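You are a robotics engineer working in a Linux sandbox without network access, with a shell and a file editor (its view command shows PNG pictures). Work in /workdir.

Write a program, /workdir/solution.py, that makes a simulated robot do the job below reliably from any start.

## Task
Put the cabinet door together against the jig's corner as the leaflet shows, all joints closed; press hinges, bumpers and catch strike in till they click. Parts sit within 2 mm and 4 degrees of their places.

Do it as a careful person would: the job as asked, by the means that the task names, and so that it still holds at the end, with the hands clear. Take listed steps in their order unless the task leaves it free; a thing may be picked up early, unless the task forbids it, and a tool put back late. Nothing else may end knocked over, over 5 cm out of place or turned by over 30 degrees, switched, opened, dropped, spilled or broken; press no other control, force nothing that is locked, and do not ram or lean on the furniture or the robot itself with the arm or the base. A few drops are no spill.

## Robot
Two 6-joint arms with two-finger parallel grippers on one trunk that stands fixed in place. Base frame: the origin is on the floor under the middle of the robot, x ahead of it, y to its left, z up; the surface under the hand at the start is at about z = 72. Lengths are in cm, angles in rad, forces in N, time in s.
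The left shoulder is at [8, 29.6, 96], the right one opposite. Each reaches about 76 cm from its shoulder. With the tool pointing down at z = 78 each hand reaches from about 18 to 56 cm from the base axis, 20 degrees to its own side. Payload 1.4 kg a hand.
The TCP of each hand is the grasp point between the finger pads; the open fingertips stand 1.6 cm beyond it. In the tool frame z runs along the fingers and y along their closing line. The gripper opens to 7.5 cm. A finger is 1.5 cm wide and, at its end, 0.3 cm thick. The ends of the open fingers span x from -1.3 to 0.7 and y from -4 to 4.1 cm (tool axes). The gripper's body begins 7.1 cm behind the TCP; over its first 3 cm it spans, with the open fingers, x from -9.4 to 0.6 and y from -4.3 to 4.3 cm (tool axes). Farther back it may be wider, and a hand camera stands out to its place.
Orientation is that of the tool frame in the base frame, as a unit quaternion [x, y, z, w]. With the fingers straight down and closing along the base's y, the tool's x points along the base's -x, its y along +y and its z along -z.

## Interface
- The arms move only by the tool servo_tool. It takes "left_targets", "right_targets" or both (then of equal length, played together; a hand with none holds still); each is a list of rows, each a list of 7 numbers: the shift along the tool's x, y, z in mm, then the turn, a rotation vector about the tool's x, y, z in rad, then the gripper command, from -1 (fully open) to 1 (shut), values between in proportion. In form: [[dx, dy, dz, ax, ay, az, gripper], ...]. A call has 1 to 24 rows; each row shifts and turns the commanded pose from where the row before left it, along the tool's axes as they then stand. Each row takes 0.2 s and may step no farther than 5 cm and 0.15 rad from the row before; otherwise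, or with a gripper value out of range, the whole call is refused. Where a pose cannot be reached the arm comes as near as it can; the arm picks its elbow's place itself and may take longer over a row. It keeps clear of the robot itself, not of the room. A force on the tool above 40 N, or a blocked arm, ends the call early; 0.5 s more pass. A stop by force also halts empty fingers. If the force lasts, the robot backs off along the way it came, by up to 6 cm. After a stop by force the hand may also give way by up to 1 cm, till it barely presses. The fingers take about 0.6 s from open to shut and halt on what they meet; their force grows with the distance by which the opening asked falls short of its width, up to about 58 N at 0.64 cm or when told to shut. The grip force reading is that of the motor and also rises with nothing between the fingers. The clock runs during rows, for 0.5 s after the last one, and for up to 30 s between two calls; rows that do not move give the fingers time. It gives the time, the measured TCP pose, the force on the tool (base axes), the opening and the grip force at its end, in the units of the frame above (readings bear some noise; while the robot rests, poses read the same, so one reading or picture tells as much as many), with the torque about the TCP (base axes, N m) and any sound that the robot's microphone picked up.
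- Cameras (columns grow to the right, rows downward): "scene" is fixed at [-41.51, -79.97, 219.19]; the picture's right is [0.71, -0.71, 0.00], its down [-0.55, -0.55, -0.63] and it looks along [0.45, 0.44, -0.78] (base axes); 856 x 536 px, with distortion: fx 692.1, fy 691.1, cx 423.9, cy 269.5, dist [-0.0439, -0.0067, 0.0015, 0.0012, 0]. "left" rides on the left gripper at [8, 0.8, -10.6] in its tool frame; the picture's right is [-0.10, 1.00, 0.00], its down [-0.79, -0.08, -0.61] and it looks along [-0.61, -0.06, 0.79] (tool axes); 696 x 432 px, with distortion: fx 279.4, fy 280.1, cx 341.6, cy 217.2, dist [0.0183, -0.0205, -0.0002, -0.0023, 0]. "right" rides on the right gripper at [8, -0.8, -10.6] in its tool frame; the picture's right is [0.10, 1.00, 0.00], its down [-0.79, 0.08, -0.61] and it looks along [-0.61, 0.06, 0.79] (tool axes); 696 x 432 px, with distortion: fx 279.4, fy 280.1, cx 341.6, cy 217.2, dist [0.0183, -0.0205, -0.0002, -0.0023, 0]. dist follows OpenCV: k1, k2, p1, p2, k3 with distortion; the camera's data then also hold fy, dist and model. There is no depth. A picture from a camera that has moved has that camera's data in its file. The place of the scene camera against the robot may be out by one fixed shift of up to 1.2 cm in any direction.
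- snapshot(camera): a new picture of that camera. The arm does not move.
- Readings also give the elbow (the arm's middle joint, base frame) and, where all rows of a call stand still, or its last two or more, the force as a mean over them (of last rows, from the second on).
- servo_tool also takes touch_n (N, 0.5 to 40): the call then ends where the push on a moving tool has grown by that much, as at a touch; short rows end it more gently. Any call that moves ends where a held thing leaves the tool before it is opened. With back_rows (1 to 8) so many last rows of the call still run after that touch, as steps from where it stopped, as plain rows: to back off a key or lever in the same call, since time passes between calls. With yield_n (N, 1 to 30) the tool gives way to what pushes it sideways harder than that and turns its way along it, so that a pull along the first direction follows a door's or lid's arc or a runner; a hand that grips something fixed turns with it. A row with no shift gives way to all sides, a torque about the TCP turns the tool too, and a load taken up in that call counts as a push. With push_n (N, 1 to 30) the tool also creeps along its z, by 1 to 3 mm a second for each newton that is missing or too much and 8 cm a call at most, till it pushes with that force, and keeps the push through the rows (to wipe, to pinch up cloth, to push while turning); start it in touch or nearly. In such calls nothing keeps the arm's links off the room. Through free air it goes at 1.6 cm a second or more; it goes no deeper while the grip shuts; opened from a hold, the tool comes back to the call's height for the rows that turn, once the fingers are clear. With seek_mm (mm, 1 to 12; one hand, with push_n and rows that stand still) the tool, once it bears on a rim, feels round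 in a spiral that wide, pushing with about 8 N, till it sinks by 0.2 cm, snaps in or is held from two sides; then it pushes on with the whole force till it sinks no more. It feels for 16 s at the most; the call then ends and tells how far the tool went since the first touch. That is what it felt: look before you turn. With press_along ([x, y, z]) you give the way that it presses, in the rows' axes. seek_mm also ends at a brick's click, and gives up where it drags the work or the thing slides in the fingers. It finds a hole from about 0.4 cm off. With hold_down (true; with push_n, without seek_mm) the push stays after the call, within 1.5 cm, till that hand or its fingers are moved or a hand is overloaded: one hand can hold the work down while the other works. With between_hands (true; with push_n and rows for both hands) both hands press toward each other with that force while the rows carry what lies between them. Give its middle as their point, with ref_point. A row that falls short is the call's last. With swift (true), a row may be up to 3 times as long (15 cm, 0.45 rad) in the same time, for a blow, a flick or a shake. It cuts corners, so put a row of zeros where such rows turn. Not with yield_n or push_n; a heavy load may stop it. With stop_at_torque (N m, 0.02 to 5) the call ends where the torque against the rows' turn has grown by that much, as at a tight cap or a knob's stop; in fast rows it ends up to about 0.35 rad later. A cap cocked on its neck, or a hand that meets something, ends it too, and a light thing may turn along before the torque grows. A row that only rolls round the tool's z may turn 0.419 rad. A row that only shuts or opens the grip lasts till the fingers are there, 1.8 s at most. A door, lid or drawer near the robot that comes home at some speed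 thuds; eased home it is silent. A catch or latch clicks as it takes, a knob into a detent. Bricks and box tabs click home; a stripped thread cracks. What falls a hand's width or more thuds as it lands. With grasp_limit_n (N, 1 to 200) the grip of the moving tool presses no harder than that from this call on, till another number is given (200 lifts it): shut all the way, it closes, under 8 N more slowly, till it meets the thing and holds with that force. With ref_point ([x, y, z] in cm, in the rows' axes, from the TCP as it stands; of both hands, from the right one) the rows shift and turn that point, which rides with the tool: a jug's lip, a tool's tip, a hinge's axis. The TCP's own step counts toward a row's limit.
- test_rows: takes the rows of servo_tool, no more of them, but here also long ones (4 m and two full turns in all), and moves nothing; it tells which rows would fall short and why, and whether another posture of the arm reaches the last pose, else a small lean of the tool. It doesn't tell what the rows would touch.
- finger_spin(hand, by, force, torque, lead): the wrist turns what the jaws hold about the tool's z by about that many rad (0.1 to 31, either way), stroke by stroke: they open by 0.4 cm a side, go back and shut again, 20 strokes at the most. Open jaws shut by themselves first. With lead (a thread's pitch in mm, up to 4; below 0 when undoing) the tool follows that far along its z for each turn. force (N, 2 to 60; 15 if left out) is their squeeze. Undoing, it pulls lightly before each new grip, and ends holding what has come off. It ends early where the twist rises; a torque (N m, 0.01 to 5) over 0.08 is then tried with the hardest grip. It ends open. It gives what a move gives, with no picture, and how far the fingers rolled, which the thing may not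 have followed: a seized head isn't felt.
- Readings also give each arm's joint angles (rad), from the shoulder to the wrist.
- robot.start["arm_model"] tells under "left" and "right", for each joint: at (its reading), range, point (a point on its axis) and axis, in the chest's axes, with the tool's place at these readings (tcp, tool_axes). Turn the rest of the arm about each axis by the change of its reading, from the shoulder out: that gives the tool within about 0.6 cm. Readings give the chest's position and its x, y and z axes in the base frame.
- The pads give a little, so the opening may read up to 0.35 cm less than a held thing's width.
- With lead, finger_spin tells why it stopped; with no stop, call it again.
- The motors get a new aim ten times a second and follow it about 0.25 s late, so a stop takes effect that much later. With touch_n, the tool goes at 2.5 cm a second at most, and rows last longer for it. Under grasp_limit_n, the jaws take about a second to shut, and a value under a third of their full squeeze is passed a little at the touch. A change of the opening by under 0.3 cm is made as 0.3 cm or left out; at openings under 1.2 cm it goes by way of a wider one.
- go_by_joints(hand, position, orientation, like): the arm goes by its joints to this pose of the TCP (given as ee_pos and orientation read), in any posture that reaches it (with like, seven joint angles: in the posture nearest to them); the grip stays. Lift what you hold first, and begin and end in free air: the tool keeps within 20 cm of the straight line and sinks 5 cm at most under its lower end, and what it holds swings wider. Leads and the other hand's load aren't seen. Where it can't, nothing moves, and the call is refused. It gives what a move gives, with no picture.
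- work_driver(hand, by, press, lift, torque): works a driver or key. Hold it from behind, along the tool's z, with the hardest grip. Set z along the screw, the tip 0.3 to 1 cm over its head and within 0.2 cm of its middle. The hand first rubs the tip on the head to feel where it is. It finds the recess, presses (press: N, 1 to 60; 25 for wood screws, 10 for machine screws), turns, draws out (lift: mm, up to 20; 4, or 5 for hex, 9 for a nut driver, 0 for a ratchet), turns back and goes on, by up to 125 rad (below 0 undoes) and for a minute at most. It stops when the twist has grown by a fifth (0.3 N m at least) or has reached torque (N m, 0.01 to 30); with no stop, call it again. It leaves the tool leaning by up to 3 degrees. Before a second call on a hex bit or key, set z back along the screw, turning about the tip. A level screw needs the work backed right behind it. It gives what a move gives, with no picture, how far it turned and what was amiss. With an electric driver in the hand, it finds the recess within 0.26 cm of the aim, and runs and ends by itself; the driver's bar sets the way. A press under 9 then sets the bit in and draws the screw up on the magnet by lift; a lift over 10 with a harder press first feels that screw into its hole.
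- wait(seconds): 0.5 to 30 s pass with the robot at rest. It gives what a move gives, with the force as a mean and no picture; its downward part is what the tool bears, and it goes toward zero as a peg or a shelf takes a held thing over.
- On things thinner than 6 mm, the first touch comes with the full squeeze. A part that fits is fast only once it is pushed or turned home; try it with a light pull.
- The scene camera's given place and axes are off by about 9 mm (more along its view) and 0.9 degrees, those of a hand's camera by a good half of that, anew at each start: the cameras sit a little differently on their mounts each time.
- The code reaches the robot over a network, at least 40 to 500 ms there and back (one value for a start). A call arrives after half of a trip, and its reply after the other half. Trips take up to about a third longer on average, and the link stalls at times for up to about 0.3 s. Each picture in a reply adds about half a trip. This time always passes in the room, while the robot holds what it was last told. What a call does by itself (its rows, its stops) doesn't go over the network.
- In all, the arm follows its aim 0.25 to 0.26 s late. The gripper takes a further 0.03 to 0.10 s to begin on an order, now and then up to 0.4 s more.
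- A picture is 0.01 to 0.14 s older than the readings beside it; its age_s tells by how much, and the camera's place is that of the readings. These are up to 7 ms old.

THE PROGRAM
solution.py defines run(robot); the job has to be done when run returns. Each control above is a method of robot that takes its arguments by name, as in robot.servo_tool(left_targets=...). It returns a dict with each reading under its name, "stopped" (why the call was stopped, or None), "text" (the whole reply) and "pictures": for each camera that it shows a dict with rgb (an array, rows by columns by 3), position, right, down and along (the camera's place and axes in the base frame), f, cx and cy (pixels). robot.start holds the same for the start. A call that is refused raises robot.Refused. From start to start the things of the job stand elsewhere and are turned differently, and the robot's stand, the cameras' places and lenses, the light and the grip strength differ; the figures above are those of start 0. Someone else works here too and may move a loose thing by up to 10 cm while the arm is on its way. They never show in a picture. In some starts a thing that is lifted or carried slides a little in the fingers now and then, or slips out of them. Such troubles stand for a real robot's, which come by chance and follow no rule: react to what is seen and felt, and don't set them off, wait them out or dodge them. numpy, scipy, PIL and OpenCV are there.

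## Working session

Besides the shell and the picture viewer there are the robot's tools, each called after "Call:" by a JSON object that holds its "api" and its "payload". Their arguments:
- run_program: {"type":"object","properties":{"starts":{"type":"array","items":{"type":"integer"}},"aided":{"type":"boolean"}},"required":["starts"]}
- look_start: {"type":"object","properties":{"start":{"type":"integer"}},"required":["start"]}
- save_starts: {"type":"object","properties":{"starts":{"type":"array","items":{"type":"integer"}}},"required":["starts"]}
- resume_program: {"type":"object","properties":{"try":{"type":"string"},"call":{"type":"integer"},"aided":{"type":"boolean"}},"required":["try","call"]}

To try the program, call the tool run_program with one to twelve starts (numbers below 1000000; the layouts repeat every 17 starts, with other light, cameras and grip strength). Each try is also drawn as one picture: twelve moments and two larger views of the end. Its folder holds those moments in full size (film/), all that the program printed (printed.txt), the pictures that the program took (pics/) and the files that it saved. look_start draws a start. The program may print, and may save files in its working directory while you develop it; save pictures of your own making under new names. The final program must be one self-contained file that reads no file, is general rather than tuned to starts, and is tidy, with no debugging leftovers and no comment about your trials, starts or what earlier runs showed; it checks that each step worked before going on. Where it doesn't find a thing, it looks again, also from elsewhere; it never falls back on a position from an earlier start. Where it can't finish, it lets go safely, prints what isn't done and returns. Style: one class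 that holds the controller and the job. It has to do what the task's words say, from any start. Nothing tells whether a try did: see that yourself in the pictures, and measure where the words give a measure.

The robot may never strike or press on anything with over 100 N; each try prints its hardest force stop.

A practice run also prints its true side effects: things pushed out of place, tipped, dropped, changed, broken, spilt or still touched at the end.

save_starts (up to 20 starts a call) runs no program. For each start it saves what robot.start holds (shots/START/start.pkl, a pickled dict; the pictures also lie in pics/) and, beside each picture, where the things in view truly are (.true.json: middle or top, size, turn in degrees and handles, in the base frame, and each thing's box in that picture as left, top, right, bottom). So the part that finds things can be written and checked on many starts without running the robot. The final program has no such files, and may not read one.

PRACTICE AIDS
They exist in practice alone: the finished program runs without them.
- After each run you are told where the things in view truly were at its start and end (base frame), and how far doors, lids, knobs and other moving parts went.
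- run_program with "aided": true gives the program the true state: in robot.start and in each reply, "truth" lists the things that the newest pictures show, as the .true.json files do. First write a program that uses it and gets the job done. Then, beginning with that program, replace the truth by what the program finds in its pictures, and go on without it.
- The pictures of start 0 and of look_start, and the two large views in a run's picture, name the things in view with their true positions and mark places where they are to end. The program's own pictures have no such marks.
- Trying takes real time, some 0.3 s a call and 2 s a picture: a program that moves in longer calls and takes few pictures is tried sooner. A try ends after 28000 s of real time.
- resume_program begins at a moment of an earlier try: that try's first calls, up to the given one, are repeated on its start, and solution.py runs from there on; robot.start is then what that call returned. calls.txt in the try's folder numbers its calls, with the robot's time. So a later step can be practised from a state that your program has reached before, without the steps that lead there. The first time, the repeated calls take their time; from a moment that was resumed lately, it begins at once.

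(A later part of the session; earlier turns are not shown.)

```bash
cd /workdir; sed -n 1,450p dev/src/60_handle.py
```

```text
    def survey(self):
        """Finds all parts and whatever is in the way, and lets the boards improve the calibration."""
        views = self.left.views + self.right.views
        leaflet = best_fit(LEAFLET, pose(grid([2], [-13, -11.5, -10], [BENCH])), views, loose(0.3, 0, 0, 1), 1)[0]
        self.things, self.wall = [thing_at(JIG, np.eye(4)), thing_at(LEAFLET, leaflet)], find_wall(views)
        self.anchors = self.things[:1]
        for kind in (*BOARDS, BLOCK):
            frame, score = self.spot(kind, views, BENCH_LOW, BENCH_HIGH, 3)[0]
            if score > 0.4:
                self.things.append(thing_at(kind, frame))
        for arm in self.arms:
            self.register(arm, [thing for thing in self.things[2:] if (thing.pose[1, 3] > 0) == (arm is self.left)])
        self.clutter = clutter(views, self.things, self.wall)
        views += self.sweep()
        for kind in (*BOARDS, *HARDWARE):
            if len(self.all(kind)) < (*BOARDS, *HARDWARE).count(kind):
                self.things.append(self.find(kind, views, BENCH_LOW, BENCH_HIGH) or self.search(kind))
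                self.clutter = clutter(views, self.things, self.wall)
        self.surveyed = True

    def others(self, *without):
        return [thing for thing in self.things if not any(thing is other for other in without)]

    def all(self, kind):
        return [thing for thing in self.things if thing.kind is kind]

    def sweep(self, distance=27):
        """Pictures of the whole bench from above."""
        return [view for spot in SWEEP for view in self.look(spot + np.zeros(3), distance)]

    def plain(self, kind, views, *without):
        """The views without the known things that could be taken for one of this kind."""
        alike = [thing for thing in self.others(*without) if thing.kind.colour in LOOK_ALIKE[kind.colour]]
        pieces = [piece for thing in alike for piece in placed(thing.kind, thing.pose)]
        pieces += FENCES + RACK if kind.colour == WOOD else wall_pieces(self.wall) if kind.colour != RUBBER else []
        return [masked(view, pieces) for view in views]

    def spot(self, kind, views, low, high, count):
        """Poses within these bounds at which the views seem to show a new thing of this kind, with their scores, the best first."""
        plain, fits = self.plain(kind, views), []
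        ground = self.heights(self.things[:2] if kind.rims is not None else [thing for thing in self.things if thing.kind.rims is not None])
        tall = (self.clutter > 3.5) & (self.surveyed or kind is not HINGE)  # a hinge counts as clutter till it is found
        ground = np.where(tall, self.clutter, np.maximum(ground, 0.2 if kind is PLANK else BENCH))
        for guess in proposals(kind, plain, low, high, ground, count):
            if kind.rims is None:
                guesses = likely_poses(kind, plain, guess, 2.5 if kind is HINGE else 1)
            else:
                guesses = list(guess @ turned(Z, [0, 180][:2 // len(kind.turns)]))
                if self.surveyed:  # once boards have been carried, one may have fallen onto something
                    guesses += [resting(kind, guess, self.heights(self.things)) for guess in guesses]
            frame, score = max((judged(kind, guess, views, plain) for guess in guesses), key=lambda fit: fit[1])
            fits.append((frame, 0 if under(tall, frame[:3, 3]) else score))
        if kind.rims is not None and max(score for _, score in fits) < 0.6:
            # A board's plan tells little of where it lies along its length.
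            shifts = pose(np.outer([-2.4, -1.2, 1.2, 2.4], kind.lengthwise))
            for i, (frame, _) in enumerate(fits):
                guesses = (frame @ shifts[:, None] @ turned(Z, [0, 180][:2 // len(kind.turns)])).reshape(-1, 4, 4)
                fits[i] = max(fits[i], *(judged(kind, guess, views, plain) for guess in guesses), key=lambda fit: fit[1])
        return sorted(fits, key=lambda fit: -fit[1])

    def find(self, kind, views, low, high, least=0.55):
        """A new thing of this kind within these bounds, or None. What the views leave in doubt gets a closer look."""
        best = None
        for frame, score in self.spot(kind, views, low, high, 4):
            self.note("find", kind.name, round(score, 2), frame[:3, 3], frame[:3, 2])
            if 0.3 < score < 0.66 and least < 0.6:
                middle = apply(frame, [kind.middle])[0]
                frame, score = self.spot(kind, self.look(middle, viewing_distance(kind), 2), middle[:2] - 3, middle[:2] + 3, 1)[0]
                self.note(" close", round(score, 2), frame[:3, 3], frame[:3, 2])
            if score > least:
                best, least = thing_at(kind, frame), score
        return best

    def search(self, kind):
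        for distance, least in ((32, 0.52), (24, 0.4)):
            thing = self.find(kind, self.sweep(distance), BENCH_LOW, BENCH_HIGH, least)
            if thing:
                return thing
        raise RuntimeError(f"no {kind.name} is seen")

    def find_again(self, thing):
        """Looks for a thing where it was last, then round there, then all over the bench."""
        kind, middle = thing.kind, apply(thing.pose, [thing.kind.middle])[0] * [1, 1, 0] + Z
        views = self.look(middle, viewing_distance(kind) + 2, 2)
        if kind.rims is None:
            frame, score = judged(kind, thing.pose, views, self.plain(kind, views, thing))
            self.note("again", kind.name, round(score, 2), frame[:3, 3])
            if score > 0.64:
                thing.pose = frame
                return
        elif self.confirm(thing, views, least=0.75) and marks_seen(kind, thing.pose, views) > -0.15:
            return
        others = self.things = self.others(thing)
        try:
            low, high = np.maximum(middle[:2] - 13, BENCH_LOW), np.minimum(middle[:2] + 13, BENCH_HIGH)
            thing.pose = (self.find(kind, views, low, high) or self.search(kind)).pose
        finally:
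            self.things = [*others, thing]

    # ------------------------------------------------------------ moving about and looking

    def heights(self, things):
        heights = np.full_like(self.clutter, BENCH)
        for thing in things:
            raise_map(heights, thing)
        return heights

    def relief(self, *without):
        """The height map of the bench, as grown() gives it, without these things and those in the hands."""
        return grown(np.maximum(self.clutter, self.heights(self.others(*without, self.left.held, self.right.held))))

    def travel(self, arm, goal):
        """Takes a hand through free air to a pose, with the other one out of its way."""
        other = self.right if arm is self.left else self.left
        if not other.parked:
            self.park(other)
        self.go(arm, goal)

    def go(self, arm, goal):
        load = apply(inv(arm.grasp), outline(arm.held.kind)) if arm.held else None
        for _ in range(3):
            arm.trim = arm.trim / 2
            free = self.move((arm, *route(arm, self.relief(), goal, load)[1:]), pace=2.5 if arm.held else 4)
            self.check_hold(arm)
            if self.reply["stopped"]:
                raise RuntimeError(f"the {arm.hand} hand was {self.reply['stopped']}")
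            if length(arm.tool[:3, 3] - goal[:3, 3]) > 1.5:
                self.rest(arm)
            if length(arm.tool[:3, 3] - goal[:3, 3]) <= 1.5:
                return
            self.note("OFF", twist_between(goal, arm.tool), free)
            if free:
                self.anchor(arm)
        raise RuntimeError(f"the {arm.hand} hand doesn't get where it is sent")

    def check_hold(self, arm):
        if arm.held and arm.opening < 0.5:
            raise RuntimeError(f"the {arm.held.kind.name} has slipped out")

    def look(self, point, distance, count=1):
        """Pictures of a point from about this distance, from as steeply above as can be, each from another side."""
        relief, views = self.relief(), []
        attitudes, distances = np.tile(ATTITUDES, (2, 1, 1)), np.repeat([distance, distance + 7], len(ATTITUDES))
        stands = pose(point) @ attitudes @ pose(-np.array([8, 0, -10.6]) - np.outer(distances, SIGHT))
        sights = apply(attitudes, [SIGHT])[:, 0]
        rays_back = point + 0.5 * Z - sights[:, None] * np.arange(1, 12)[:, None]
        costs = 8 * (1 + sights[:, 2]) + distances / 3 + 3 * (under(relief, rays_back)[..., 0] > rays_back[..., 2]).any(1)
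        costs = np.where(stands[:, 2, 3] > 6, costs, np.inf)
        costs = costs + [np.where(room(arm, relief, stands, arm.opening, in_flight=True) > 0.45, strain(arm, stands), np.inf)
                         for arm in self.arms]
        for _ in range(count):
            effort = [np.abs(joints_for(arm, stands) - arm.joints).max(1) / 2 + arm.parked for arm in self.arms]
            side, best = np.unravel_index((costs + effort).argmin(), costs.shape)
            if np.isinf(costs[side, best]):
                break
            self.travel(self.arms[side], stands[best])
            views.append(self.snapshot(self.arms[side]))
            costs += 6 * np.exp(-(length(sights - sights[best]) / 0.5) ** 2)
        return views

    def refit(self, thing, views, freedom, reach=0.6, least=None):
        """The pose near a thing's own that new pictures show it at, or None if they don't show it with this least score."""
        kind = exposed(thing, self.relief(thing))
        if kind.rims is not None:
            hardware = [piece for other in self.things if other.kind.rims is None for piece in placed(other.kind, other.pose)]
            views = [masked(view, hardware) for view in views]
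        plain = self.plain(kind, views, thing)
        frame, score, share = fitted(kind, thing.pose, views, plain, freedom, reach)
        if kind.rims is None and max(project(view, apply(frame, kind.points))[1].mean() for view in plain) < 0.4:
            score = max(score, share - 0.17)
        if kind.rims is not None and score < 0.6 and len(views) > 1:
            frame, score = max((frame, score), consensus(kind, frame, views, freedom), key=lambda fit: fit[1])
            self.note("  consensus %.2f>%.2f" % (share, score))
        if kind.rims is not None and score < 0.6 and not thing.home:
            # The board may have slid along itself or, as two views can tell, have come to lie on something.
            slid = frame @ pose(np.outer([-1.8, -0.9, 0, 0.9, 1.8], kind.lengthwise))
            other, better = best_fit(kind, slid, views, np.r_[freedom, (len(views) > 1) * loose(0, 0.5, 5, 0)], reach)
            self.note("  slid %.2f>%.2f" % (score, better), twist_between(frame, other))
            if better > score + 0.15:
                frame, score = other, better
        self.note("  fit", thing.kind.name, round(score, 2), round(share, 2), twist_between(thing.pose, frame), frame[:3, 3])
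        return frame if score > (least or (0.28 if kind.rims is None else 0.48)) else None

    def confirm(self, thing, views, freedom=None, **options):
        """Updates a thing's pose from new pictures; true if it is there."""
        if freedom is None:
            freedom = loose(0.6, 0, 0, 4 if thing.kind.rims is not None else 10 * (abs(thing.pose[2, 2]) < 0.9 or thing.kind is HINGE))
        frame = self.refit(thing, views, freedom, **options)
        if frame is not None:
            shift_to(thing, frame)
        return frame is not None

    def correction(self, view, spot):
        """The small move that puts a view right, by what it shows round a spot of the jig and of the boards fast in it."""
        rims = []
        for thing in self.anchors:
            points, directions = np.moveaxis(exposed(thing, self.relief(thing)).rims, 1, 0)
            rims.append(np.stack([apply(thing.pose, points) - spot, directions @ thing.pose[:3, :3].T], 1))
        hiding = [piece for thing in self.others(*self.anchors) for piece in placed(thing.kind, thing.pose)]
        frame, share = fit_edges(SimpleNamespace(colour=WOOD, rims=np.concatenate(rims), lengthwise=0 * X), pose(spot), [masked(view, hiding)],
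                                 loose(0.2, 0.25, 0.4, 0.4), 0.5)
        self.note("  anchor %.2f" % share, twist_between(pose(spot), frame) * np.repeat([1, 57], 3))
        return pose(spot) @ inv(frame) if share > 0.35 else np.eye(4)

    def gauge(self, thing, arm=None):
        """Measures where a board lies in the jig, from where this hand is or else from above."""
        def shown(views, reach, least):
            for view in views:
                view.pose = self.correction(view, thing.pose[:3, 3]) @ view.pose
            return self.confirm(thing, views, reach=reach, least=least)

        if not (arm and shown([self.snapshot(arm)], 0.6, 0.58) or shown(self.look(thing.pose[:3, 3], 24, 2), 1.2, 0.3 if thing.home else 0.42)):
            raise RuntimeError(f"the {thing.kind.name} isn't where it was")
        if tilted(thing.pose):
            raise RuntimeError(f"the {thing.kind.name} doesn't lie flat")

    def note(self, *words):
        print(f"[{self.reply['time']:.0f}]", *words)

    # ------------------------------------------------------------ carrying

    def stages(self, thing, relief):
        """Poses at which the thing could be put down for a new grip: on flat, free places before the robot.

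        Hardware stays off the jig, but it may wait on the finished door: a bumper on the planks, the rest on the rails.
        """
        kind, places = thing.kind, grid(np.arange(-24, 0, 2.5), np.arange(-55.4, 26, 2.3), [0])
        places[:, 2] = under(relief, places)[:, 0]
        places = places[under(relief, places)[:, 5] < places[:, 2] + 0.7]
        x, _, z = places.T
        on_door = self.all(CATCH_STILE)[0].home & (np.abs(x + 11.5) < 3) & (np.abs(z - (1.22 if kind is BUMPER else 1.9)) < 0.05)
        on_floor, chosen = np.isclose(z, BENCH, atol=0.01) | np.isclose(z, 0, atol=0.01), []
        for index, rest in enumerate(kind.rests[:2 if kind is BUMPER else None]):
            poses = pose(places)[:, None] @ turned(Z, np.arange(0, 360, 30)) @ rest
            points, feet = apply(poses, outline(kind)), apply(rest, outline(kind))[:, 2] < 0.3
            ground = under(relief, points) - z[:, None, None, None]
            fits = on_floor[:, None] & (points[..., 0].min(-1) > -29) & (kind.rims is not None or ~near_jig(points, 2.5))
            fits |= on_door[:, None] & (index == 0)
            fits &= (ground[..., 3].max(-1) < 0.05) & (ground[..., feet, 0].min(-1) > -0.05)
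            worth = np.where(fits.any(1), fits.mean(1), -9) - 0.02 * length(places - apply(base_of(self.left), [[37, 0, 72]]))
            for _ in range(5):
                best = worth.argmax()
                chosen.append(poses[best][fits[best]])
                worth[length(places - places[best]) < max(9, length(kind.points[:, :2]).max())] = -99
        return np.concatenate(chosen)

    def plan(self, thing, goals, penalties, aside=False, skews=(0,), spacing=7.5):
        """The first step of the cheapest way to one of the goals: the hand, its grasp and opening, and where to let go.

        A thing that is to go aside, or is taken askew by one of these angles about the vertical, is only laid down again.
        """
        kind, (grasps, costs, widths) = thing.kind, grasps_of(thing.kind, spacing)
        relief, around = self.relief(thing), self.relief()
        turns, blind, (lie, sink) = kind.turns, 6 if kind is HINGE else 14, levelled(thing)
        goals, penalties = (goals[:, None] @ turns).reshape(-1, 4, 4), np.repeat(penalties, len(turns))
        failures = np.zeros((2, 1, len(grasps)))
        for step in thing.tried:
            unlike = length(twist_between(step.grasp, grasps) * np.repeat([0.7, 3], 3))
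            failures[int(step.arm is self.right)] += 3 * np.exp(-unlike ** 2)

        def holding(frames, relief, spare, blindness=0):
            tools = frames[:, None] @ grasps
            efforts = np.full((2, *tools.shape[:2]), np.inf)
            for (arm, effort), width in itertools.product(zip(self.arms, efforts), np.unique(widths)):
                level = (widths == width) & (np.abs(tools[..., 2, 1]) < 0.3)
                effort[level] = awkwardness(arm, relief, tools[level], min(width + spare, FULL_OPENING))
            return efforts + blindness * (kind.rims is None) * (1 + tools[..., 2, :3] @ RAY) ** 2

        def taking(skew):
            pivot = pose(apply(thing.pose, [4.4 * Z if kind is HINGE else kind.middle])[0])
            starts = pivot @ turned(Z, skew) @ inv(pivot) @ lie @ turns
            spares = np.array([0.6, 1.1, 1.9, 2.8]) + abs(skew) * length(kind.points).max() ** 0.5 / 42
            extra = 30 * (starts[:, None] @ grasps)[..., 2, 1] ** 2 + abs(skew) / 8 + costs + failures
            extra = np.where(np.isinf(holding(starts, relief, 0)) | (widths < 1.3) & (skew != 0), np.inf, extra)
            return np.stack([holding(starts, around, spare, blind) + extra for spare in spares], 1), starts, spares, skew

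        takes, starts, spares, skew = min(map(taking, skews), key=lambda way: way[0].min())
        first = takes.min((1, 2))
        if np.isinf(first.min()):
            return None
        stops, remaining, holds = goals, penalties, holding(goals, relief, 0.35, 4)
        if kind.rims is None:
            holds += (12 if kind is HINGE else 24) * (1 + (goals[:, None] @ grasps)[..., 2, 2])
        if aside or skew or (first[:, None] + holds + remaining[:, None]).min() > 17:
            stages = self.stages(thing, relief)
            between_holds = holding(stages, relief, 1.1, 1)
            stops, holds = np.concatenate([goals, stages]), np.concatenate([holds, between_holds], 1)
            retakes = between_holds + blind * (kind.rims is None) * (1 + (stages[:, None] @ grasps)[..., 2, :3] @ RAY) ** 2 + costs + 8
            remaining = np.r_[penalties, np.full(len(stages), np.inf)]
            for _ in range(3):
                remaining[len(goals):] = (retakes + (holds + remaining[:, None]).min(1)[:, None]).min((0, 2))
            remaining[:len(goals)] += np.inf if aside or skew else 0
            remaining[(skew != 0) & (np.abs(stops[:, 2, 2] - thing.pose[2, 2]) > 0.3)] = np.inf
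        total = first[:, None] + holds + remaining[:, None]
        side, stop, grasp = np.unravel_index(total.argmin(), total.shape)
        spare, start = np.unravel_index(takes[side, :, :, grasp].argmin(), takes.shape[1:3])
        self.note("plan", kind.name, self.arms[side].hand[0], "%.1f = %.1f+%.1f+%.1f+%.1f" % (total.min(), first[side, grasp] - costs[grasp], costs[grasp], holds[side, stop, grasp], remaining[stop]), "GOAL" if stop < len(goals) else "stage", stops[stop][:3, 3].round(1), stops[stop][2, 2].round(1),
                  "z", (starts[start] @ grasps[grasp])[:3, 2].round(2), (stops[stop] @ grasps[grasp])[:3, 2].round(2), "cam", (starts[start] @ grasps[grasp])[2, 0].round(1), (stops[stop] @ grasps[grasp])[2, 0].round(1), "w", widths[grasp], spares[spare].round(1), "SKEW %d" % skew if skew else "")
        if np.isinf(total.min()):
            return None
        return SimpleNamespace(thing=thing, arm=self.arms[side], grasp=grasps[grasp],
                               take=inv(thing.pose) @ pose(-sink * Z) @ starts[start] @ grasps[grasp],
                               width=widths[grasp], opening=widths[grasp] + spares[spare],
                               askew=skew != 0, release=stops[stop], last=stop < len(goals), cost=total.min())

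    def descend(self, arm, goal, height):
        """Brings the tool straight down to the goal, correcting it at this height; returns how far off it stays."""
        self.move((arm, pose(height * Z) @ goal), pace=1)
        self.settle(arm, pose(height * Z) @ goal)
        self.move((arm, goal), pace=0.4)
        return length(arm.tool[:3, 3] - goal[:3, 3])

    def hover(self, arm, tool, height):
        """The pose this high over another. Where the arm's reach ends, it is drawn back in the fingers' plane, or else lower."""
        rises, backs = grid(np.linspace(height, 2, 8), [0, 0.15, -0.15, 0.3, -0.3, 0.5, -0.5]).T
        poses = pose(np.outer(rises, Z) + np.outer(rises * backs, unit(np.cross(tool[:3, 1], Z)))) @ tool
        return poses[np.argmax(slack(joints_for(arm, poses)) > 0.04)]

    def touch(self, arm, tool):
        """Lowers the tool till it bears lightly on what it should meet at this pose; returns how much higher that is."""
        self.descend(arm, pose(-0.6 * Z) @ tool, 1.3)
        if arm.tool[2, 3] < tool[2, 3] - 0.35:
            self.move((arm, pose(-1.1 * Z) @ tool), pace=0.4)
        return arm.tool[2, 3] - tool[2, 3]

    def relax(self, arm):
        """Takes the force off the tool where it is."""
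        arm.lead = np.zeros(6)
        self.move((arm, arm.tool))

    def lift(self, arm, height):
        self.move((arm, self.hover(arm, arm.tool, height)), pace=1)

    def sight(self, thing, step):
        """Brings the hand over a thing and measures it; returns the last view, or None if the thing isn't there.

        A board is seen from higher up first, to have its ends in view; from close by its marks show which way round it lies.
        """
        arm, kind, tool = step.arm, thing.kind, thing.pose @ step.take
        height = max(5 + 2.5 * min(tool[2, 0], 0), top_of(thing) + 1 - tool[2, 3] - lowest(tool))
        for higher in [0] if kind.rims is None else [8, 0]:
            self.travel(arm, self.hover(arm, tool, height + higher))
            view = self.snapshot(arm)
            if not self.confirm(thing, [view], loose(0.6, 0.1, 2, 10) if kind is HINGE else None):
                return None
        if not near_goal(thing) and marks_seen(kind, thing.pose, [view]) < -0.15:
            self.note("TURNED ROUND", kind.name)
            thing.pose = thing.pose @ turned(Z, 180)
        return view

    def pick(self, thing, step):
        """Takes a thing as planned; false if it lies too far from where the plan had it."""
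        arm, before, kind, self.step = step.arm, thing.pose, thing.kind, step
        self.set_fingers(step.opening, arm)
        for looked in (False, True):
            view = self.sight(thing, step)
            if not view and not looked:
                self.find_again(thing)
            if length(twist_between(before, thing.pose) * [1, 1, 0, 2.5, 2.5, 2.5]) > 0.7:
                return False
            if view:
                break
        tool, heights = thing.pose @ step.take, apply(thing.pose, kind.points)[:, 2]
        tips = tool[2, 3] + lowest(tool)
        height = min(heights.max() - tips, 1.5) + 0.4
        if kind is BUMPER and tips < heights.min() + 0.6:
            self.descend(arm, tool, height)
            thing.pose = pose(self.touch(arm, pose((heights.min() - tips) * Z) @ tool) * Z) @ thing.pose
            self.note(" ground", thing.pose[2, 3] - before[2, 3])
            self.confirm(thing, [self.snapshot(arm), *[view] * bool(view)], loose(0.4, 0.05, 0, 10 * (abs(thing.pose[2, 2]) < 0.9)))
            tool, height = thing.pose @ step.take, 0.6
        self.descend(arm, tool, height)
        trim = arm.trim
        if self.settle(arm, tool, 0.15) > (0.7 if tips < heights.min() + 0.7 else 0.5):
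            raise RuntimeError(f"the fingers don't get round the {kind.name}")
        if arm.tool[2, 3] > tool[2, 3] + 0.2 and tips < heights.min() + 0.7:  # the fingertips stand on the ground
            tool, arm.trim = pose((arm.tool[2, 3] - tool[2, 3] - 0.1) * Z) @ tool, trim
            self.note(" stands", tool[2, 3] + lowest(tool) - tips)
            self.move((arm, pose(0.2 * Z) @ tool))
        off = inv(tool) @ arm.tool
        self.set_fingers(0, arm)
        self.note(" closed", arm.opening, twist_between(tool, arm.tool))
        excess = arm.opening + 0.1 - step.width
        if not (abs(excess) < 1 if step.askew else (-0.14 if step.width == 1.4 else -0.35) < excess < 0.35):
            self.set_fingers(step.opening, arm)
            raise RuntimeError(f"the fingers missed the {kind.name}")
        arm.held, arm.grasp, arm.origin = thing, step.grasp @ pose(off[:3, 3] * (X + Z), rotvec(off) * Y), tool @ inv(step.grasp)
        if near_goal(thing):  # it has to come out of the grooves before it can rise
            out = pose(np.minimum((thing.goal - thing.pose)[:3, 3] - [1, 1.3, 0], 0) * (X + Y))
            arm.origin = out @ arm.origin
            self.move((arm, out @ arm.tool), pace=0.4)
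        self.lift(arm, 4)
        self.check_grasp(arm)
        return True

    def check_grasp(self, arm):
        """Measures how the thing lies in the fingers. How far a small one is from the camera cannot be seen."""
        thing, zero = arm.held, np.zeros(3)
        size = length(thing.kind.points).max()
        pivot = 0.08 if size > 2 else 0.05 * (1 - (arm.grasp[2, :3] @ RAY) ** 2)
        freedom = np.array([[*0.3 * np.cross(Y, RAY), *zero], [*min(0.3, size / 50) * RAY, *zero], [*0.03 * Y, *zero],
                            [*zero, *0.005 * X], [*zero, *pivot * Y], [*zero, *0.005 * Z]]) @ np.kron(np.eye(2), arm.tool[:3, :3].T)
        freedom = freedom @ carried(apply(arm.tool, [Z])[0], thing.pose[:3, 3]).T
        found = self.confirm(thing, [self.snapshot(arm)], freedom, least=0.55 if thing.kind is HINGE else None)
        arm.grasp = inv(thing.pose) @ arm.tool
        self.note(" in hand", found, arm.opening, arm.grasp[:3, 3])
        self.check_hold(arm)

    def release(self, arm):
        """Lets go of the held thing where it is, and lifts the hand clear."""
        self.relax(arm)
        thing, arm.held = arm.held, None
        self.set_fingers(arm.opening + 0.7, arm)
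        self.lift(arm, np.clip(top_of(thing) - arm.tool[2, 3] + 3, 4, 6))

    def put(self, arm, place):
        thing = arm.held
        self.travel(arm, self.hover(arm, place @ arm.grasp, 3))
        self.check_grasp(arm)
        higher = self.touch(arm, place @ arm.grasp)
        self.note(" put", round(higher, 2), twist_between(place, thing.pose))
        self.release(arm)
        thing.pose = nudged(place, twist_between(place, thing.pose) * [1, 1, 0, 0, 0, 1])

    def fetch(self, thing, goals, penalties, aside=False):
        """Takes a thing in a grasp that gets it to one of the goals, putting it down on the way as needed."""
        for count in range(8):
            points = apply(thing.pose, thing.kind.points)
            thing.pose = pose(max(under(self.relief(thing), points)[:, 0].min() - points[:, 2].min(), 0) * Z) @ thing.pose
            step = self.plan(thing, goals, penalties, aside)
            if step is None and thing.kind.rims is None:
                step = self.plan(thing, goals, penalties, aside, np.arange(-60, 61, 10), 3)
            if step is None:
                self.loosen(thing, goals, count % 3 + (3.5 if thing.kind is HINGE else 1.5))
            elif self.pick(thing, step):
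                if step.last or aside:
                    return step
                self.put(step.arm, step.release)
                if step.askew:
                    self.find_again(thing)
        raise RuntimeError(f"no hand gets the {thing.kind.name} to its place")

    def loosen(self, thing, goals, least):
        """Moves a thing that no hand can take to a goal, by at least this much, to the nearest place where one can."""
        kind, relief = thing.kind, self.relief(thing)
        grasps, costs, widths = grasps_of(kind, 7.5)
        shifts = np.multiply.outer(least + np.array([0, 1.5, 3.5, 6, 8.5]), apply(turned(Z, np.arange(0, 360, 22.5)), [X])).reshape(-1, 3)
        edge = apply(thing.pose, outline(kind))
        edge = edge[under(relief, edge)[:, 1] < edge[:, 2] + 0.5]
```

```bash
cd /workdir; sed -n 451,900p dev/src/60_handle.py
```

```text
        swept = edge + np.multiply.outer(np.linspace(0.4, 1, 6), shifts)[:, :, None]
        ground = under(relief, edge)[:, 0].max()
        shifts = shifts[(under(relief, swept)[..., 1].max((0, 2)) < ground + 0.05) & (swept[-1, :, :, 0].min(1) > -30)]
        tools, efforts = (thing.pose @ kind.turns)[:, None] @ grasps, []
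        level = (np.abs(tools[..., 2, 1]) < 0.3) & (tools[..., 2, 2] < -0.4)
        for arm in self.arms:
            ends = awkwardness(arm, relief, (goals[:, None] @ kind.turns).reshape(-1, 1, 4, 4) @ grasps, widths[0] + 0.35)
            further = np.broadcast_to(costs + ends.min(0, initial=15), level.shape)[level]
            efforts.append(awkwardness(arm, relief, pose(shifts)[:, None] @ tools[level], widths[0] + 1.1) + further)
        if not len(shifts):
            raise RuntimeError(f"no hand gets at the {kind.name}")
        unease = np.min([length(to_ease(arm, thing.pose[:3, 3] + shifts)) for arm in self.arms], 0)
        efforts = np.minimum(np.min(efforts, (0, 2), initial=np.inf), 50 + unease / 2) + 0.6 * length(shifts)
        self.note(" loosen", np.sort(efforts)[:6], shifts[efforts.argsort()][:6, :2].round(1).tolist())
        self.drag(thing, shifts[efforts.argmin()])
        self.find_again(thing)

    # ------------------------------------------------------------ hardware

    def insert(self, step, stile, seat):
        """Feels the held part into its hole, a point in the stile's frame, by drawing it across toward the jig's corner.

        Where it catches, it is rocked in under a rising push.
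        """
        arm, thing, before = step.arm, step.arm.held, self.clicks
        tip, upright = thing.kind.points[:, 2].min() * Z, pose(turn=rotvec(inv(stile.pose) @ step.release))
        above = self.hover(arm, step.release @ arm.grasp, 3)
        if stile.kind is CATCH_STILE:
            self.travel(arm, above)
            self.gauge(stile, arm)
        self.travel(arm, above)
        self.check_grasp(arm)
        closing = unit((step.release @ arm.grasp)[:3, 1] * (X + Y))
        way, side, _ = turned(Z, np.clip((np.degrees(np.arctan2(closing[0], -closing[1])) + 45) % 180 - 45, 15, 75))[:3, :3].T
        frame, aim = stile.pose, np.zeros(3)

        def tool_at(shift, turn=(0, 0, 0)):
            return pose(shift + aim) @ frame @ pose(seat, turn) @ upright @ pose(-tip) @ arm.grasp

        def offset():
            return apply(thing.pose, [tip])[0] - apply(frame, [seat])[0]

        def depth():
            return level - apply(thing.pose, [tip])[0, 2]

        def rock_in():
            turns = np.radians([0 * Z, 5 * Z, -5 * Z, 3 * side, 3 * way, -3 * way, -3 * side, 0 * Z])
            for push, turn in zip((3.5, 5, 6, 7, 7, 7, 7, 2.5), turns):
                if depth() > -0.42 * tip[2] or self.clicks > before or push > 6 and depth() < 0.1:
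                    return
                self.move((arm, tool_at(offset() - aim - 0.5 * Z, turn)), pace=0.4, force=0.3 * way - push * Z)
                self.note(" wiggled", push, offset() @ np.array([way, side, Z]).T, "%.2f" % depth())

        self.touch(arm, tool_at(-0.9 * way))
        for attempt, aside in enumerate((0, 0, 0.15, -0.15, 0.3, 0, -0.3, 0.45, -0.45)):
            view = self.snapshot(arm)
            seen = self.refit(stile, [view], loose(0.4, 0.4, 0.5, 1))
            frame = frame if seen is None else seen
            if attempt == 0:
                thing.pose = pose(-offset()[2] * Z) @ thing.pose
                self.confirm(thing, [view], np.array([[*0.3 * np.cross(closing, Z), 0, 0, 0]]), reach=0.4)
                arm.grasp, level = inv(thing.pose) @ arm.tool, apply(thing.pose, [tip])[0, 2]
            start = aside * side - 0.35 * way
            self.note(" at", offset() @ np.array([way, side, Z]).T, "way", way, "turn", np.degrees(rotvec(thing.pose @ inv(frame @ upright))))
            self.relax(arm)
            self.move((arm, pose(0.6 * Z) @ arm.tool, tool_at(start + 0.5 * (side + way) + 1.2 * Z), tool_at(start + 0.5 * Z),
                       tool_at(start - 0.15 * Z)), pace=0.4)
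            self.note(" touched", aside, offset() @ np.array([way, side, Z]).T, "%.2f" % depth())
            self.move((arm, tool_at(start - 0.3 * Z)), force=0.7 * way - 2 * Z)
            for drag in (1.3, 2, 3):
                self.move((arm, tool_at(start + drag * 0.45 * way - 0.45 * Z)), pace=0.1, force=drag * way - 2 * Z)
                self.note(" swept", offset() @ np.array([way, side, Z]).T, "%.2f" % depth())
                if depth() > 0.12 or drag > 1.3 and offset() @ way < 0.5:
                    rock_in()
                if depth() > 0.12 or offset() @ way > 0.5:
                    break
            self.check_hold(arm)
            if depth() > (0.5 if thing.kind is HINGE else 0.22) or self.clicks > before:
                shift_to(stile, pose(np.minimum(offset(), 0) * (X + Y)) @ stile.pose)
                return
            aim -= 0.5 * (offset() @ side - aside) * side
        raise RuntimeError(f"the {thing.kind.name} doesn't go into its hole")

    def bear_down(self, arm, tool):
        """Presses straight down at a pose, harder and harder till there is a click or the fingertips slip off.

        An arm that is long held far off its command counts as blocked, so the hardest push is a short one.
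        A held part would slide in the fingers under that, so only bare fingertips give it.
        """
        before = self.clicks
        give = np.abs(bearing(arm, forward(arm.hand, joints_for(arm, tool)), Z) / STIFFNESS).max()
        for force in np.linspace(6, min(0.16 / give, 22 if arm.held else 30), 5):
            free = self.move((arm, tool), force=-force * Z)
            self.note(" press", round(force), twist_between(tool, arm.tool)[:3], self.reply[f"{arm.hand}_ft_force"])
            if self.clicks > before or not free or not arm.held and arm.tool[2, 3] < tool[2, 3] - 0.5:
                return
        if not arm.held:
            self.play((arm, reachable_steps(arm.command, self.commands(arm, np.array([tool, tool]), -48 * Z)[[-1] * 8])))
            self.note(" jab", twist_between(tool, arm.tool)[:3], self.reply[f"{arm.hand}_ft_force"])

    def fingertips_on(self, thing, spots, attitudes=ATTITUDES, opening=0):
        """The hand that can best bear down on each of these spots of a thing, and its pose with the fingertips at the origin."""
        tips = apply(attitudes, finger_points(0, FINGER[:1], np.linspace(0, 1, 5)).reshape(-1, 3))
        weights = np.exp(-12 * (tips[..., 2:] - tips[..., 2:].min(1, keepdims=True)))
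        pads = (tips * weights).sum(1) / weights.sum(1) * (X + Y) + np.outer(lowest(attitudes), Z)
        bases, relief = pose(-pads) @ attitudes, self.relief(thing)
        tools = pose(spots)[:, None] @ bases
        levers = length(apply(bases, [WRIST + LINKS[4]])[:, 0, :2])
        costs = [(awkwardness(arm, relief, tools, opening) + 9 * (room(arm, relief - 9, pose([-1, 0, -5]) @ tools, 0) < 0.3)).max(0)
                 + levers + 10 * attitudes[:, 2, 1] ** 2 + 3 * arm.parked + np.abs(joints_for(arm, tools[0]) - arm.joints).max(1)
                 for arm in self.arms]
        side, best = np.unravel_index(np.argmin(costs), np.shape(costs))
        self.note(" fingertips", side, attitudes[best][:3, 2].round(2), np.min(costs).round(1))
        if np.isinf(np.min(costs)):
            raise RuntimeError(f"no hand can bear down on the {thing.kind.name}")
        return self.arms[side], bases[best]

    def press(self, thing, stile, shifts):
        """Presses a piece of hardware with the fingertips, at these shifts from its middle, till it clicks.

        They bear on its head, or on a hinge's plate either side of its arm.
        """
        if thing.kind is HINGE:
            top, attitudes, opening = [-0.6, 0, 0.4], aimed(0, 0, 0, *grid([0, 180], np.arange(-45, 61, 5)).T), 3.6
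        else:
            top, attitudes, opening = (thing.kind.points[:, 2].max() + 0.2) * Z, ATTITUDES, 0
        before, spot = self.clicks, apply(thing.pose, [top])
        arm, base = self.fingertips_on(thing, spot, attitudes, opening)
        self.set_fingers(3.6, arm)
        height = min(top_of(thing) - spot[0, 2] + 4, 8)

        def approach():
            self.travel(arm, self.hover(arm, pose(spot[0]) @ base, height))
            self.move((arm, self.hover(arm, pose(spot[0]) @ base, 3)), pace=1)

        approach()
        view = self.snapshot(arm)
        seen = self.refit(stile, [view], loose(0.6, 0.4, 0, 2), 0.8)
        error = np.eye(4) if seen is None else seen @ inv(stile.pose)
        view.pose = pose(-0.1 * Z) @ inv(error) @ view.pose
        frame = self.refit(thing, [view], loose(0.15, 0.08, 0, 0))
        if frame is None:
            thing.home = self.refit(thing, self.look(spot[0], 20, 2), loose(0.4, 0.2, 0, 0), least=0.42) is not None
            if not thing.home:
                raise RuntimeError(f"the {thing.kind.name} isn't in its hole")
            frame = thing.pose
            approach()
        self.set_fingers(opening, arm)
        for tool in error @ pose(spot + shifts + 0.7 * (frame - thing.pose)[:3, 3] * (X + Y)) @ base:
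            for _ in range(2):
                self.descend(arm, pose(-0.2 * Z) @ tool, 0.8)
                if length((arm.tool - tool)[:2] @ np.r_[FINGERTIP, 1]) < 0.15:
                    break
            self.bear_down(arm, pose(-0.3 * Z) @ tool)
            self.relax(arm)
            if self.clicks > before:
                break
        self.lift(arm, height)

    def drag(self, thing, shift):
        """Draws a thing over the bench with the shut fingertips: pressed on a board's middle, or hooked over a piece of hardware."""
        kind, way = thing.kind, unit(shift)
        spot = apply(thing.pose, [kind.pieces[0].mean(0) + 0.8 * X * (kind is CATCH_STILE)])[0]
        top = under(grown(self.heights([thing])), spot)[4]
        if kind.rims is None:
            stroke = spot - 1.2 * way + np.outer([0, 0.5, 1], shift)
            stroke[:, 2], push = max(under(self.relief(thing), stroke)[:, 4].max() + 0.7, top - 1.6), 2
        else:
            stroke = spot + np.outer([0, 1], shift)
            stroke[:, 2], push = top, 6
        arm, base = self.fingertips_on(thing, stroke, np.concatenate([ATTITUDES, FLAT_ATTITUDES]))
        tool, before = pose([*stroke[0, :2], top]) @ base, apply(thing.pose, [kind.middle])[0]
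        self.set_fingers(0, arm)
        self.travel(arm, self.hover(arm, tool, 3))
        if self.confirm(thing, [self.snapshot(arm)]):
            tool = pose((apply(thing.pose, [kind.middle])[0] - before) * (X + Y)) @ tool
        self.note(" touched", self.touch(arm, tool), top, arm.joints)
        start = arm.tool
        self.move((arm, pose(-0.4 * Z) @ start), force=-push * Z)
        for pull in np.array([0.35, 0.6, 0.85]) * push:
            self.move((arm, pose(shift - 0.4 * Z) @ start), pace=0.5, force=pull * way - push * Z)
            self.note(" dragged", shift, twist_between(start, arm.tool))
            if (arm.tool - start)[:3, 3] @ way > length(shift) - 0.3:
                break
        self.move((arm, pose(-0.2 * Z) @ arm.tool), force=-0.7 * push * Z)
        self.relax(arm)
        shift_to(thing, pose((arm.tool - start)[:3, 3] * (X + Y)) @ thing.pose)
        self.lift(arm, 5)

    # ------------------------------------------------------------ pushing

    def behind(self, thing, way, travel):
        """Brings the shut fingertips down behind a board; returns the hand and the pose at which they would meet it."""
        kind, relief, around = thing.kind, self.relief(thing), self.relief()
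        along, side = np.round(way @ thing.pose[:3, :3]), np.cross(Z, way)
        piece = min(kind.pieces, key=lambda piece: (piece @ along).min())
        face = apply(thing.pose, [along * (piece @ along).min()])[0]
        floor = max(under(around, face - 0.7 * way)[0], 0) + 0.3
        tips = apply(ATTITUDES, gripper_points(0)[0][:176]) + np.outer(floor - lowest(ATTITUDES), Z)[:, None]
        ahead = np.where(tips[..., 2] < apply(thing.pose, piece)[:, 2].max() + 0.1, tips @ way, -9)
        lead, touching = ahead.max(1), ahead > ahead.max(1, keepdims=True) - 0.05
        middle = (tips @ side * touching).sum(1) / touching.sum(1)
        width = np.where(touching, tips @ side - middle[:, None], 0).max(1)
        overhang = lead - ahead.max(1, where=tips[..., 2] < floor + 0.4, initial=-9)
        asides = np.array([[0.3], [0.8]])
        tools = pose(face * (X + Y) - np.outer(lead, way) - np.outer(middle, side) + np.outer(floor - lowest(ATTITUDES), Z)
                     - asides[..., None] * (X + Y - np.abs(way))) @ ATTITUDES
        starts, ends = pose(-0.7 * way) @ tools, pose((travel - 0.8) * way) @ tools
        costs = np.array([awkwardness(arm, around, starts, 0) + awkwardness(arm, relief, ends, 0, 1) + 2 * arm.parked
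                          + np.abs(joints_for(arm, starts) - arm.joints).max(-1) / 2 for arm in self.arms])
        costs += 4 * (1 + ATTITUDES[:, 2, 2]) + 20 * overhang - width + asides
        hand, *best = np.unravel_index(costs.argmin(), costs.shape)
        if np.isinf(costs.min()):
            raise RuntimeError(f"no hand can push the {kind.name}")
        arm, tool = self.arms[hand], tools[tuple(best)]
        self.note(" push", kind.name, way, arm.hand, "cost", costs.min().round(1), "tool", tool[:3, 2], tool[:3, 0], "aside", best[0], "travel %.2f" % travel)
        self.set_fingers(0, arm)
        self.travel(arm, self.hover(arm, pose(-0.7 * way) @ tool, 3))
        self.descend(arm, pose(-0.7 * way) @ tool, 0.6)
        return arm, tool

    def push(self, thing, way, force):
        """Pushes a board along x or y to its goal: till it stands against this force, or with no force by sight."""
        start, travel = thing.pose, (thing.goal - thing.pose)[:3, 3] @ way
        if not force and travel < -0.2:
            return
        arm, tool = self.behind(thing, way, travel)
        end = pose(travel * way) @ tool

        def short():
            return (end - arm.tool)[:3] @ np.r_[FINGERTIP, 1] @ way

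        if force:
            self.move((arm, end), pace=0.5, force=way)
            self.move((arm, end), force=force * way)
            self.note(" pushed", twist_between(end, arm.tool))
        else:
            aim = pose(-0.45 * way) @ end
            self.move((arm, aim), pace=0.4)
            thing.pose = pose(max(travel - short(), 0) * way) @ start
            view, tip = self.snapshot(arm), apply(arm.tool, [FINGERTIP])[0]
            end = pose((0.05 + (tip - apply(self.correction(view, tip), [tip])[0]) @ way) * way) @ end
            while 0.04 < short() and (aim - end)[:3, 3] @ way < 1.5:
                aim = pose(np.clip(0.7 * short(), 0.06, 0.4) * way) @ aim
                self.move((arm, aim), pace=0.4)
                self.note("  short %.2f" % short(), twist_between(aim, arm.tool)[:3])
        shift_to(thing, pose(max(travel - max(short(), 0), 0) * way + way[0] * (thing.goal - start)[2, 3] * Z) @ start)
        met = short() > -0.6
        self.move((arm, pose(-0.5 * way) @ arm.tool), pace=1)
        self.lift(arm, 4)
        self.gauge(thing, arm if met else None)

    # ------------------------------------------------------------ the steps of the job

    def let_go(self):
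        """Frees the hands and lifts them; a held thing is laid down where it was taken from."""
        for arm in self.arms:
            if arm.held and arm.opening > 0.5 and not arm.held.home:
                self.relax(arm)
                self.lift(arm, 4)
                self.put(arm, arm.origin)
            elif arm.held:
                self.release(arm)
            elif arm.tool[2, 3] < 8:
                self.relax(arm)
                self.lift(arm, 4)

    def attempt(self, step, thing, *details):
        """Does a step with a thing. If it fails, the hands let go, the thing is looked for, and the step begins anew."""
        for count in range(6):
            try:
                if count:
                    self.let_go()
                    if thing.home:
                        return
                    self.find_again(thing)
                return step(thing, *details)
            except self.troubles as error:
                self.note("FAILED", repr(error))
                if self.step and self.step.thing is thing:
                    thing.tried.append(self.step)
                if count == 5:
                    raise

    def choose(self, kind, goals):
        """Of the loose things of a kind, the one that lies on top and is the easiest to take to a goal."""
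        def effort(thing):
            step = self.plan(thing, goals, np.zeros(len(goals)))
            return (step.cost if step else 99) - 30 * top_of(thing) * (kind is PLANK)

        things = [thing for thing in self.all(kind) if not thing.home]
        return min(things, key=effort) if len(things) > 1 else things[0]

    def put_aside(self, thing):
        """Takes a piece of hardware off the jig."""
        _, stile, seat = next(row for row in SEATS if row[0] is thing.kind)
        goal = next(row[1] for row in DOOR if row[0] is stile) @ pose([seat])
        step = self.fetch(thing, goal, np.zeros(1), aside=True)
        self.put(step.arm, step.release)

    def seated(self, thing):
        """Whether a board is in its place; if it doesn't seem so, it is measured again from above."""
        def within():
            self.note("SEATED", thing.kind.name, twist_between(thing.goal, thing.pose) * np.repeat([1, 57], 3))
            play = 0.5 if thing.kind is PLANK else 0.3
            return (np.abs(twist_between(thing.goal, thing.pose)) < [play, play, 0.3, 0.1, 0.1, 0.04]).all()

        if not within():
            self.gauge(thing)
        return within()

    def fit_board(self, thing, offsets, pushes):
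        """Lays a board into the jig and pushes it home."""
        goal = thing.goal
        off = min(length(twist_between(goal, frame) * np.repeat([1, 15], 3)) for frame in thing.pose @ thing.kind.turns)
        if off > length(offsets[0]) + 0.5 or tilted(thing.pose) or (thing.pose - goal)[2, 3] > offsets[0][2] + 0.45:
            step = self.fetch(thing, pose(offsets) @ goal, np.arange(len(offsets)))
            self.put(step.arm, step.release)
            self.gauge(thing, step.arm)
        thing.pose = min(thing.pose @ thing.kind.turns, key=lambda frame: length(rotvec(frame @ inv(goal))))
        for _ in range(2):
            for way, force in pushes:
                self.push(thing, way, force)
            if self.seated(thing):
                thing.pose, thing.home = goal, True
                return
        raise RuntimeError(f"the {thing.kind.name} doesn't go home")

    def mount(self, thing, stile, seat):
        """Puts a piece of hardware into its hole, unless it is there, and presses it till it clicks."""
        before = self.clicks
        try:
            if not thing.home:
                step = self.fetch(thing, pose([[0, 0, 0 if thing.kind is HINGE else 0.4]]) @ stile.pose @ pose(seat), np.zeros(1))
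                self.insert(step, stile, seat)
                thing.home = True
                if thing.kind is HINGE and self.clicks == before:
                    self.bear_down(step.arm, pose(-0.2 * Z) @ step.arm.tool)
                self.release(step.arm)
            thing.pose = stile.pose @ pose(seat)
            for shifts in PRESSES:
                if self.clicks == before:
                    self.press(thing, stile, shifts)
        finally:
            if self.clicks > before:
                thing.home = thing.clicked = True

    def clear_jig(self):
        for thing in self.things[2:]:
            if thing.kind in HARDWARE and near_jig(apply(thing.pose, thing.kind.points), 0):
                self.attempt(self.put_aside, thing)

    def build(self):
        for kind, goal, offsets, pushes in DOOR[sum(thing.home for thing in self.things):]:
            thing = self.choose(kind, pose(offsets) @ goal)
            thing.goal = goal
            self.attempt(self.fit_board, thing, offsets, pushes)
            if len(self.anchors) < 3:
                self.anchors.append(thing)
            self.checkpoint(f"b{sum(thing.home for thing in self.things)}")

    def fit_hardware(self):
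        """Mounts all hardware. While a click is lacking, or one piece was heard to pop out, they are pressed again."""
        fittings = []
        for kind, stile, seat in SEATS[sum(len(thing.riders) for thing in self.things):]:
            stile = self.all(stile)[0]
            thing = self.choose(kind, stile.pose @ pose([seat]))
            fittings.append((thing, stile, np.array(seat)))
            self.attempt(self.mount, *fittings[-1])
            thing.pose = stile.pose @ pose(seat)
            stile.riders.append(thing)
            self.checkpoint(f"h{sum(len(thing.riders) for thing in self.things)}")
        for fitting in sorted(fittings, key=lambda fitting: fitting[0].clicked):
            if self.clicks - self.pops < len(SEATS):
                self.attempt(self.mount, *fitting)

    def checkpoint(self, name):
        pass

    def close_up(self):
        """Pushes the frame together again, as fitting the hardware may have drawn it apart, and measures it."""
        hinge_stile, catch_stile = self.all(HINGE_STILE) + self.all(CATCH_STILE)
        for _ in range(3):
            try:
                self.gauge(catch_stile)
                if not self.seated(catch_stile):
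                    self.gauge(hinge_stile)
                for stile, way in ((hinge_stile, Y), (catch_stile, Y), (catch_stile, X)):
                    self.push(stile, way, 5)
                rail = min(self.all(RAIL), key=lambda rail: rail.pose[1, 3])
                self.gauge(rail)
                if rail.pose[1, 3] < rail.goal[1, 3] - 0.15:
                    self.push(rail, Y, 0)
                if all(map(self.seated, (hinge_stile, rail, catch_stile))):
                    return
            except self.troubles as error:
                self.note("FAILED", repr(error))
                self.let_go()
        raise RuntimeError("the frame's joints don't stay closed")

    def park(self, arm):
        side = HANDS[arm.hand]
        self.go(arm, base_of(arm) @ aimed(26, 50 * side, 92, 35 * side))
        arm.parked = True

    def leave(self):
        """Frees the hands after a failure. What cannot be laid back is lowered onto whatever is under it."""
        with contextlib.suppress(*self.troubles):
            self.let_go()
        for arm in self.arms:
            with contextlib.suppress(*self.troubles):
                if arm.held:
                    points = apply(arm.held.pose, outline(arm.held.kind))
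                    self.touch(arm, pose((under(self.relief(), points)[:, 0] - points[:, 2]).max() * Z) @ arm.tool)
                    self.release(arm)

    def run(self):
        try:
            self.calibrate_cameras()
            self.calibrate_arms()
            self.survey()
            self.checkpoint("cal")
            self.clear_jig()
            self.checkpoint("clear")
            self.build()
            self.fit_hardware()
            self.close_up()
            if self.clicks - self.pops < len(SEATS):
                raise RuntimeError("not all of the hardware was heard to click in")
            print("The door is together, and its hardware has clicked in.")
        except self.troubles as error:
            missing = [kind.name for kind in (*BOARDS, *HARDWARE)]
            for thing in self.things:
                if thing.clicked if thing.kind.rims is None else thing.home:
                    missing.remove(thing.kind.name)
            print(f"Not done: {error}. Still to be fitted: {', '.join(missing) or 'nothing'}.")
            self.checkpoint("x")
            self.leave()
        self.checkpoint("end")
        for arm in self.arms:
            with contextlib.suppress(*self.troubles):
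                self.park(arm)
```

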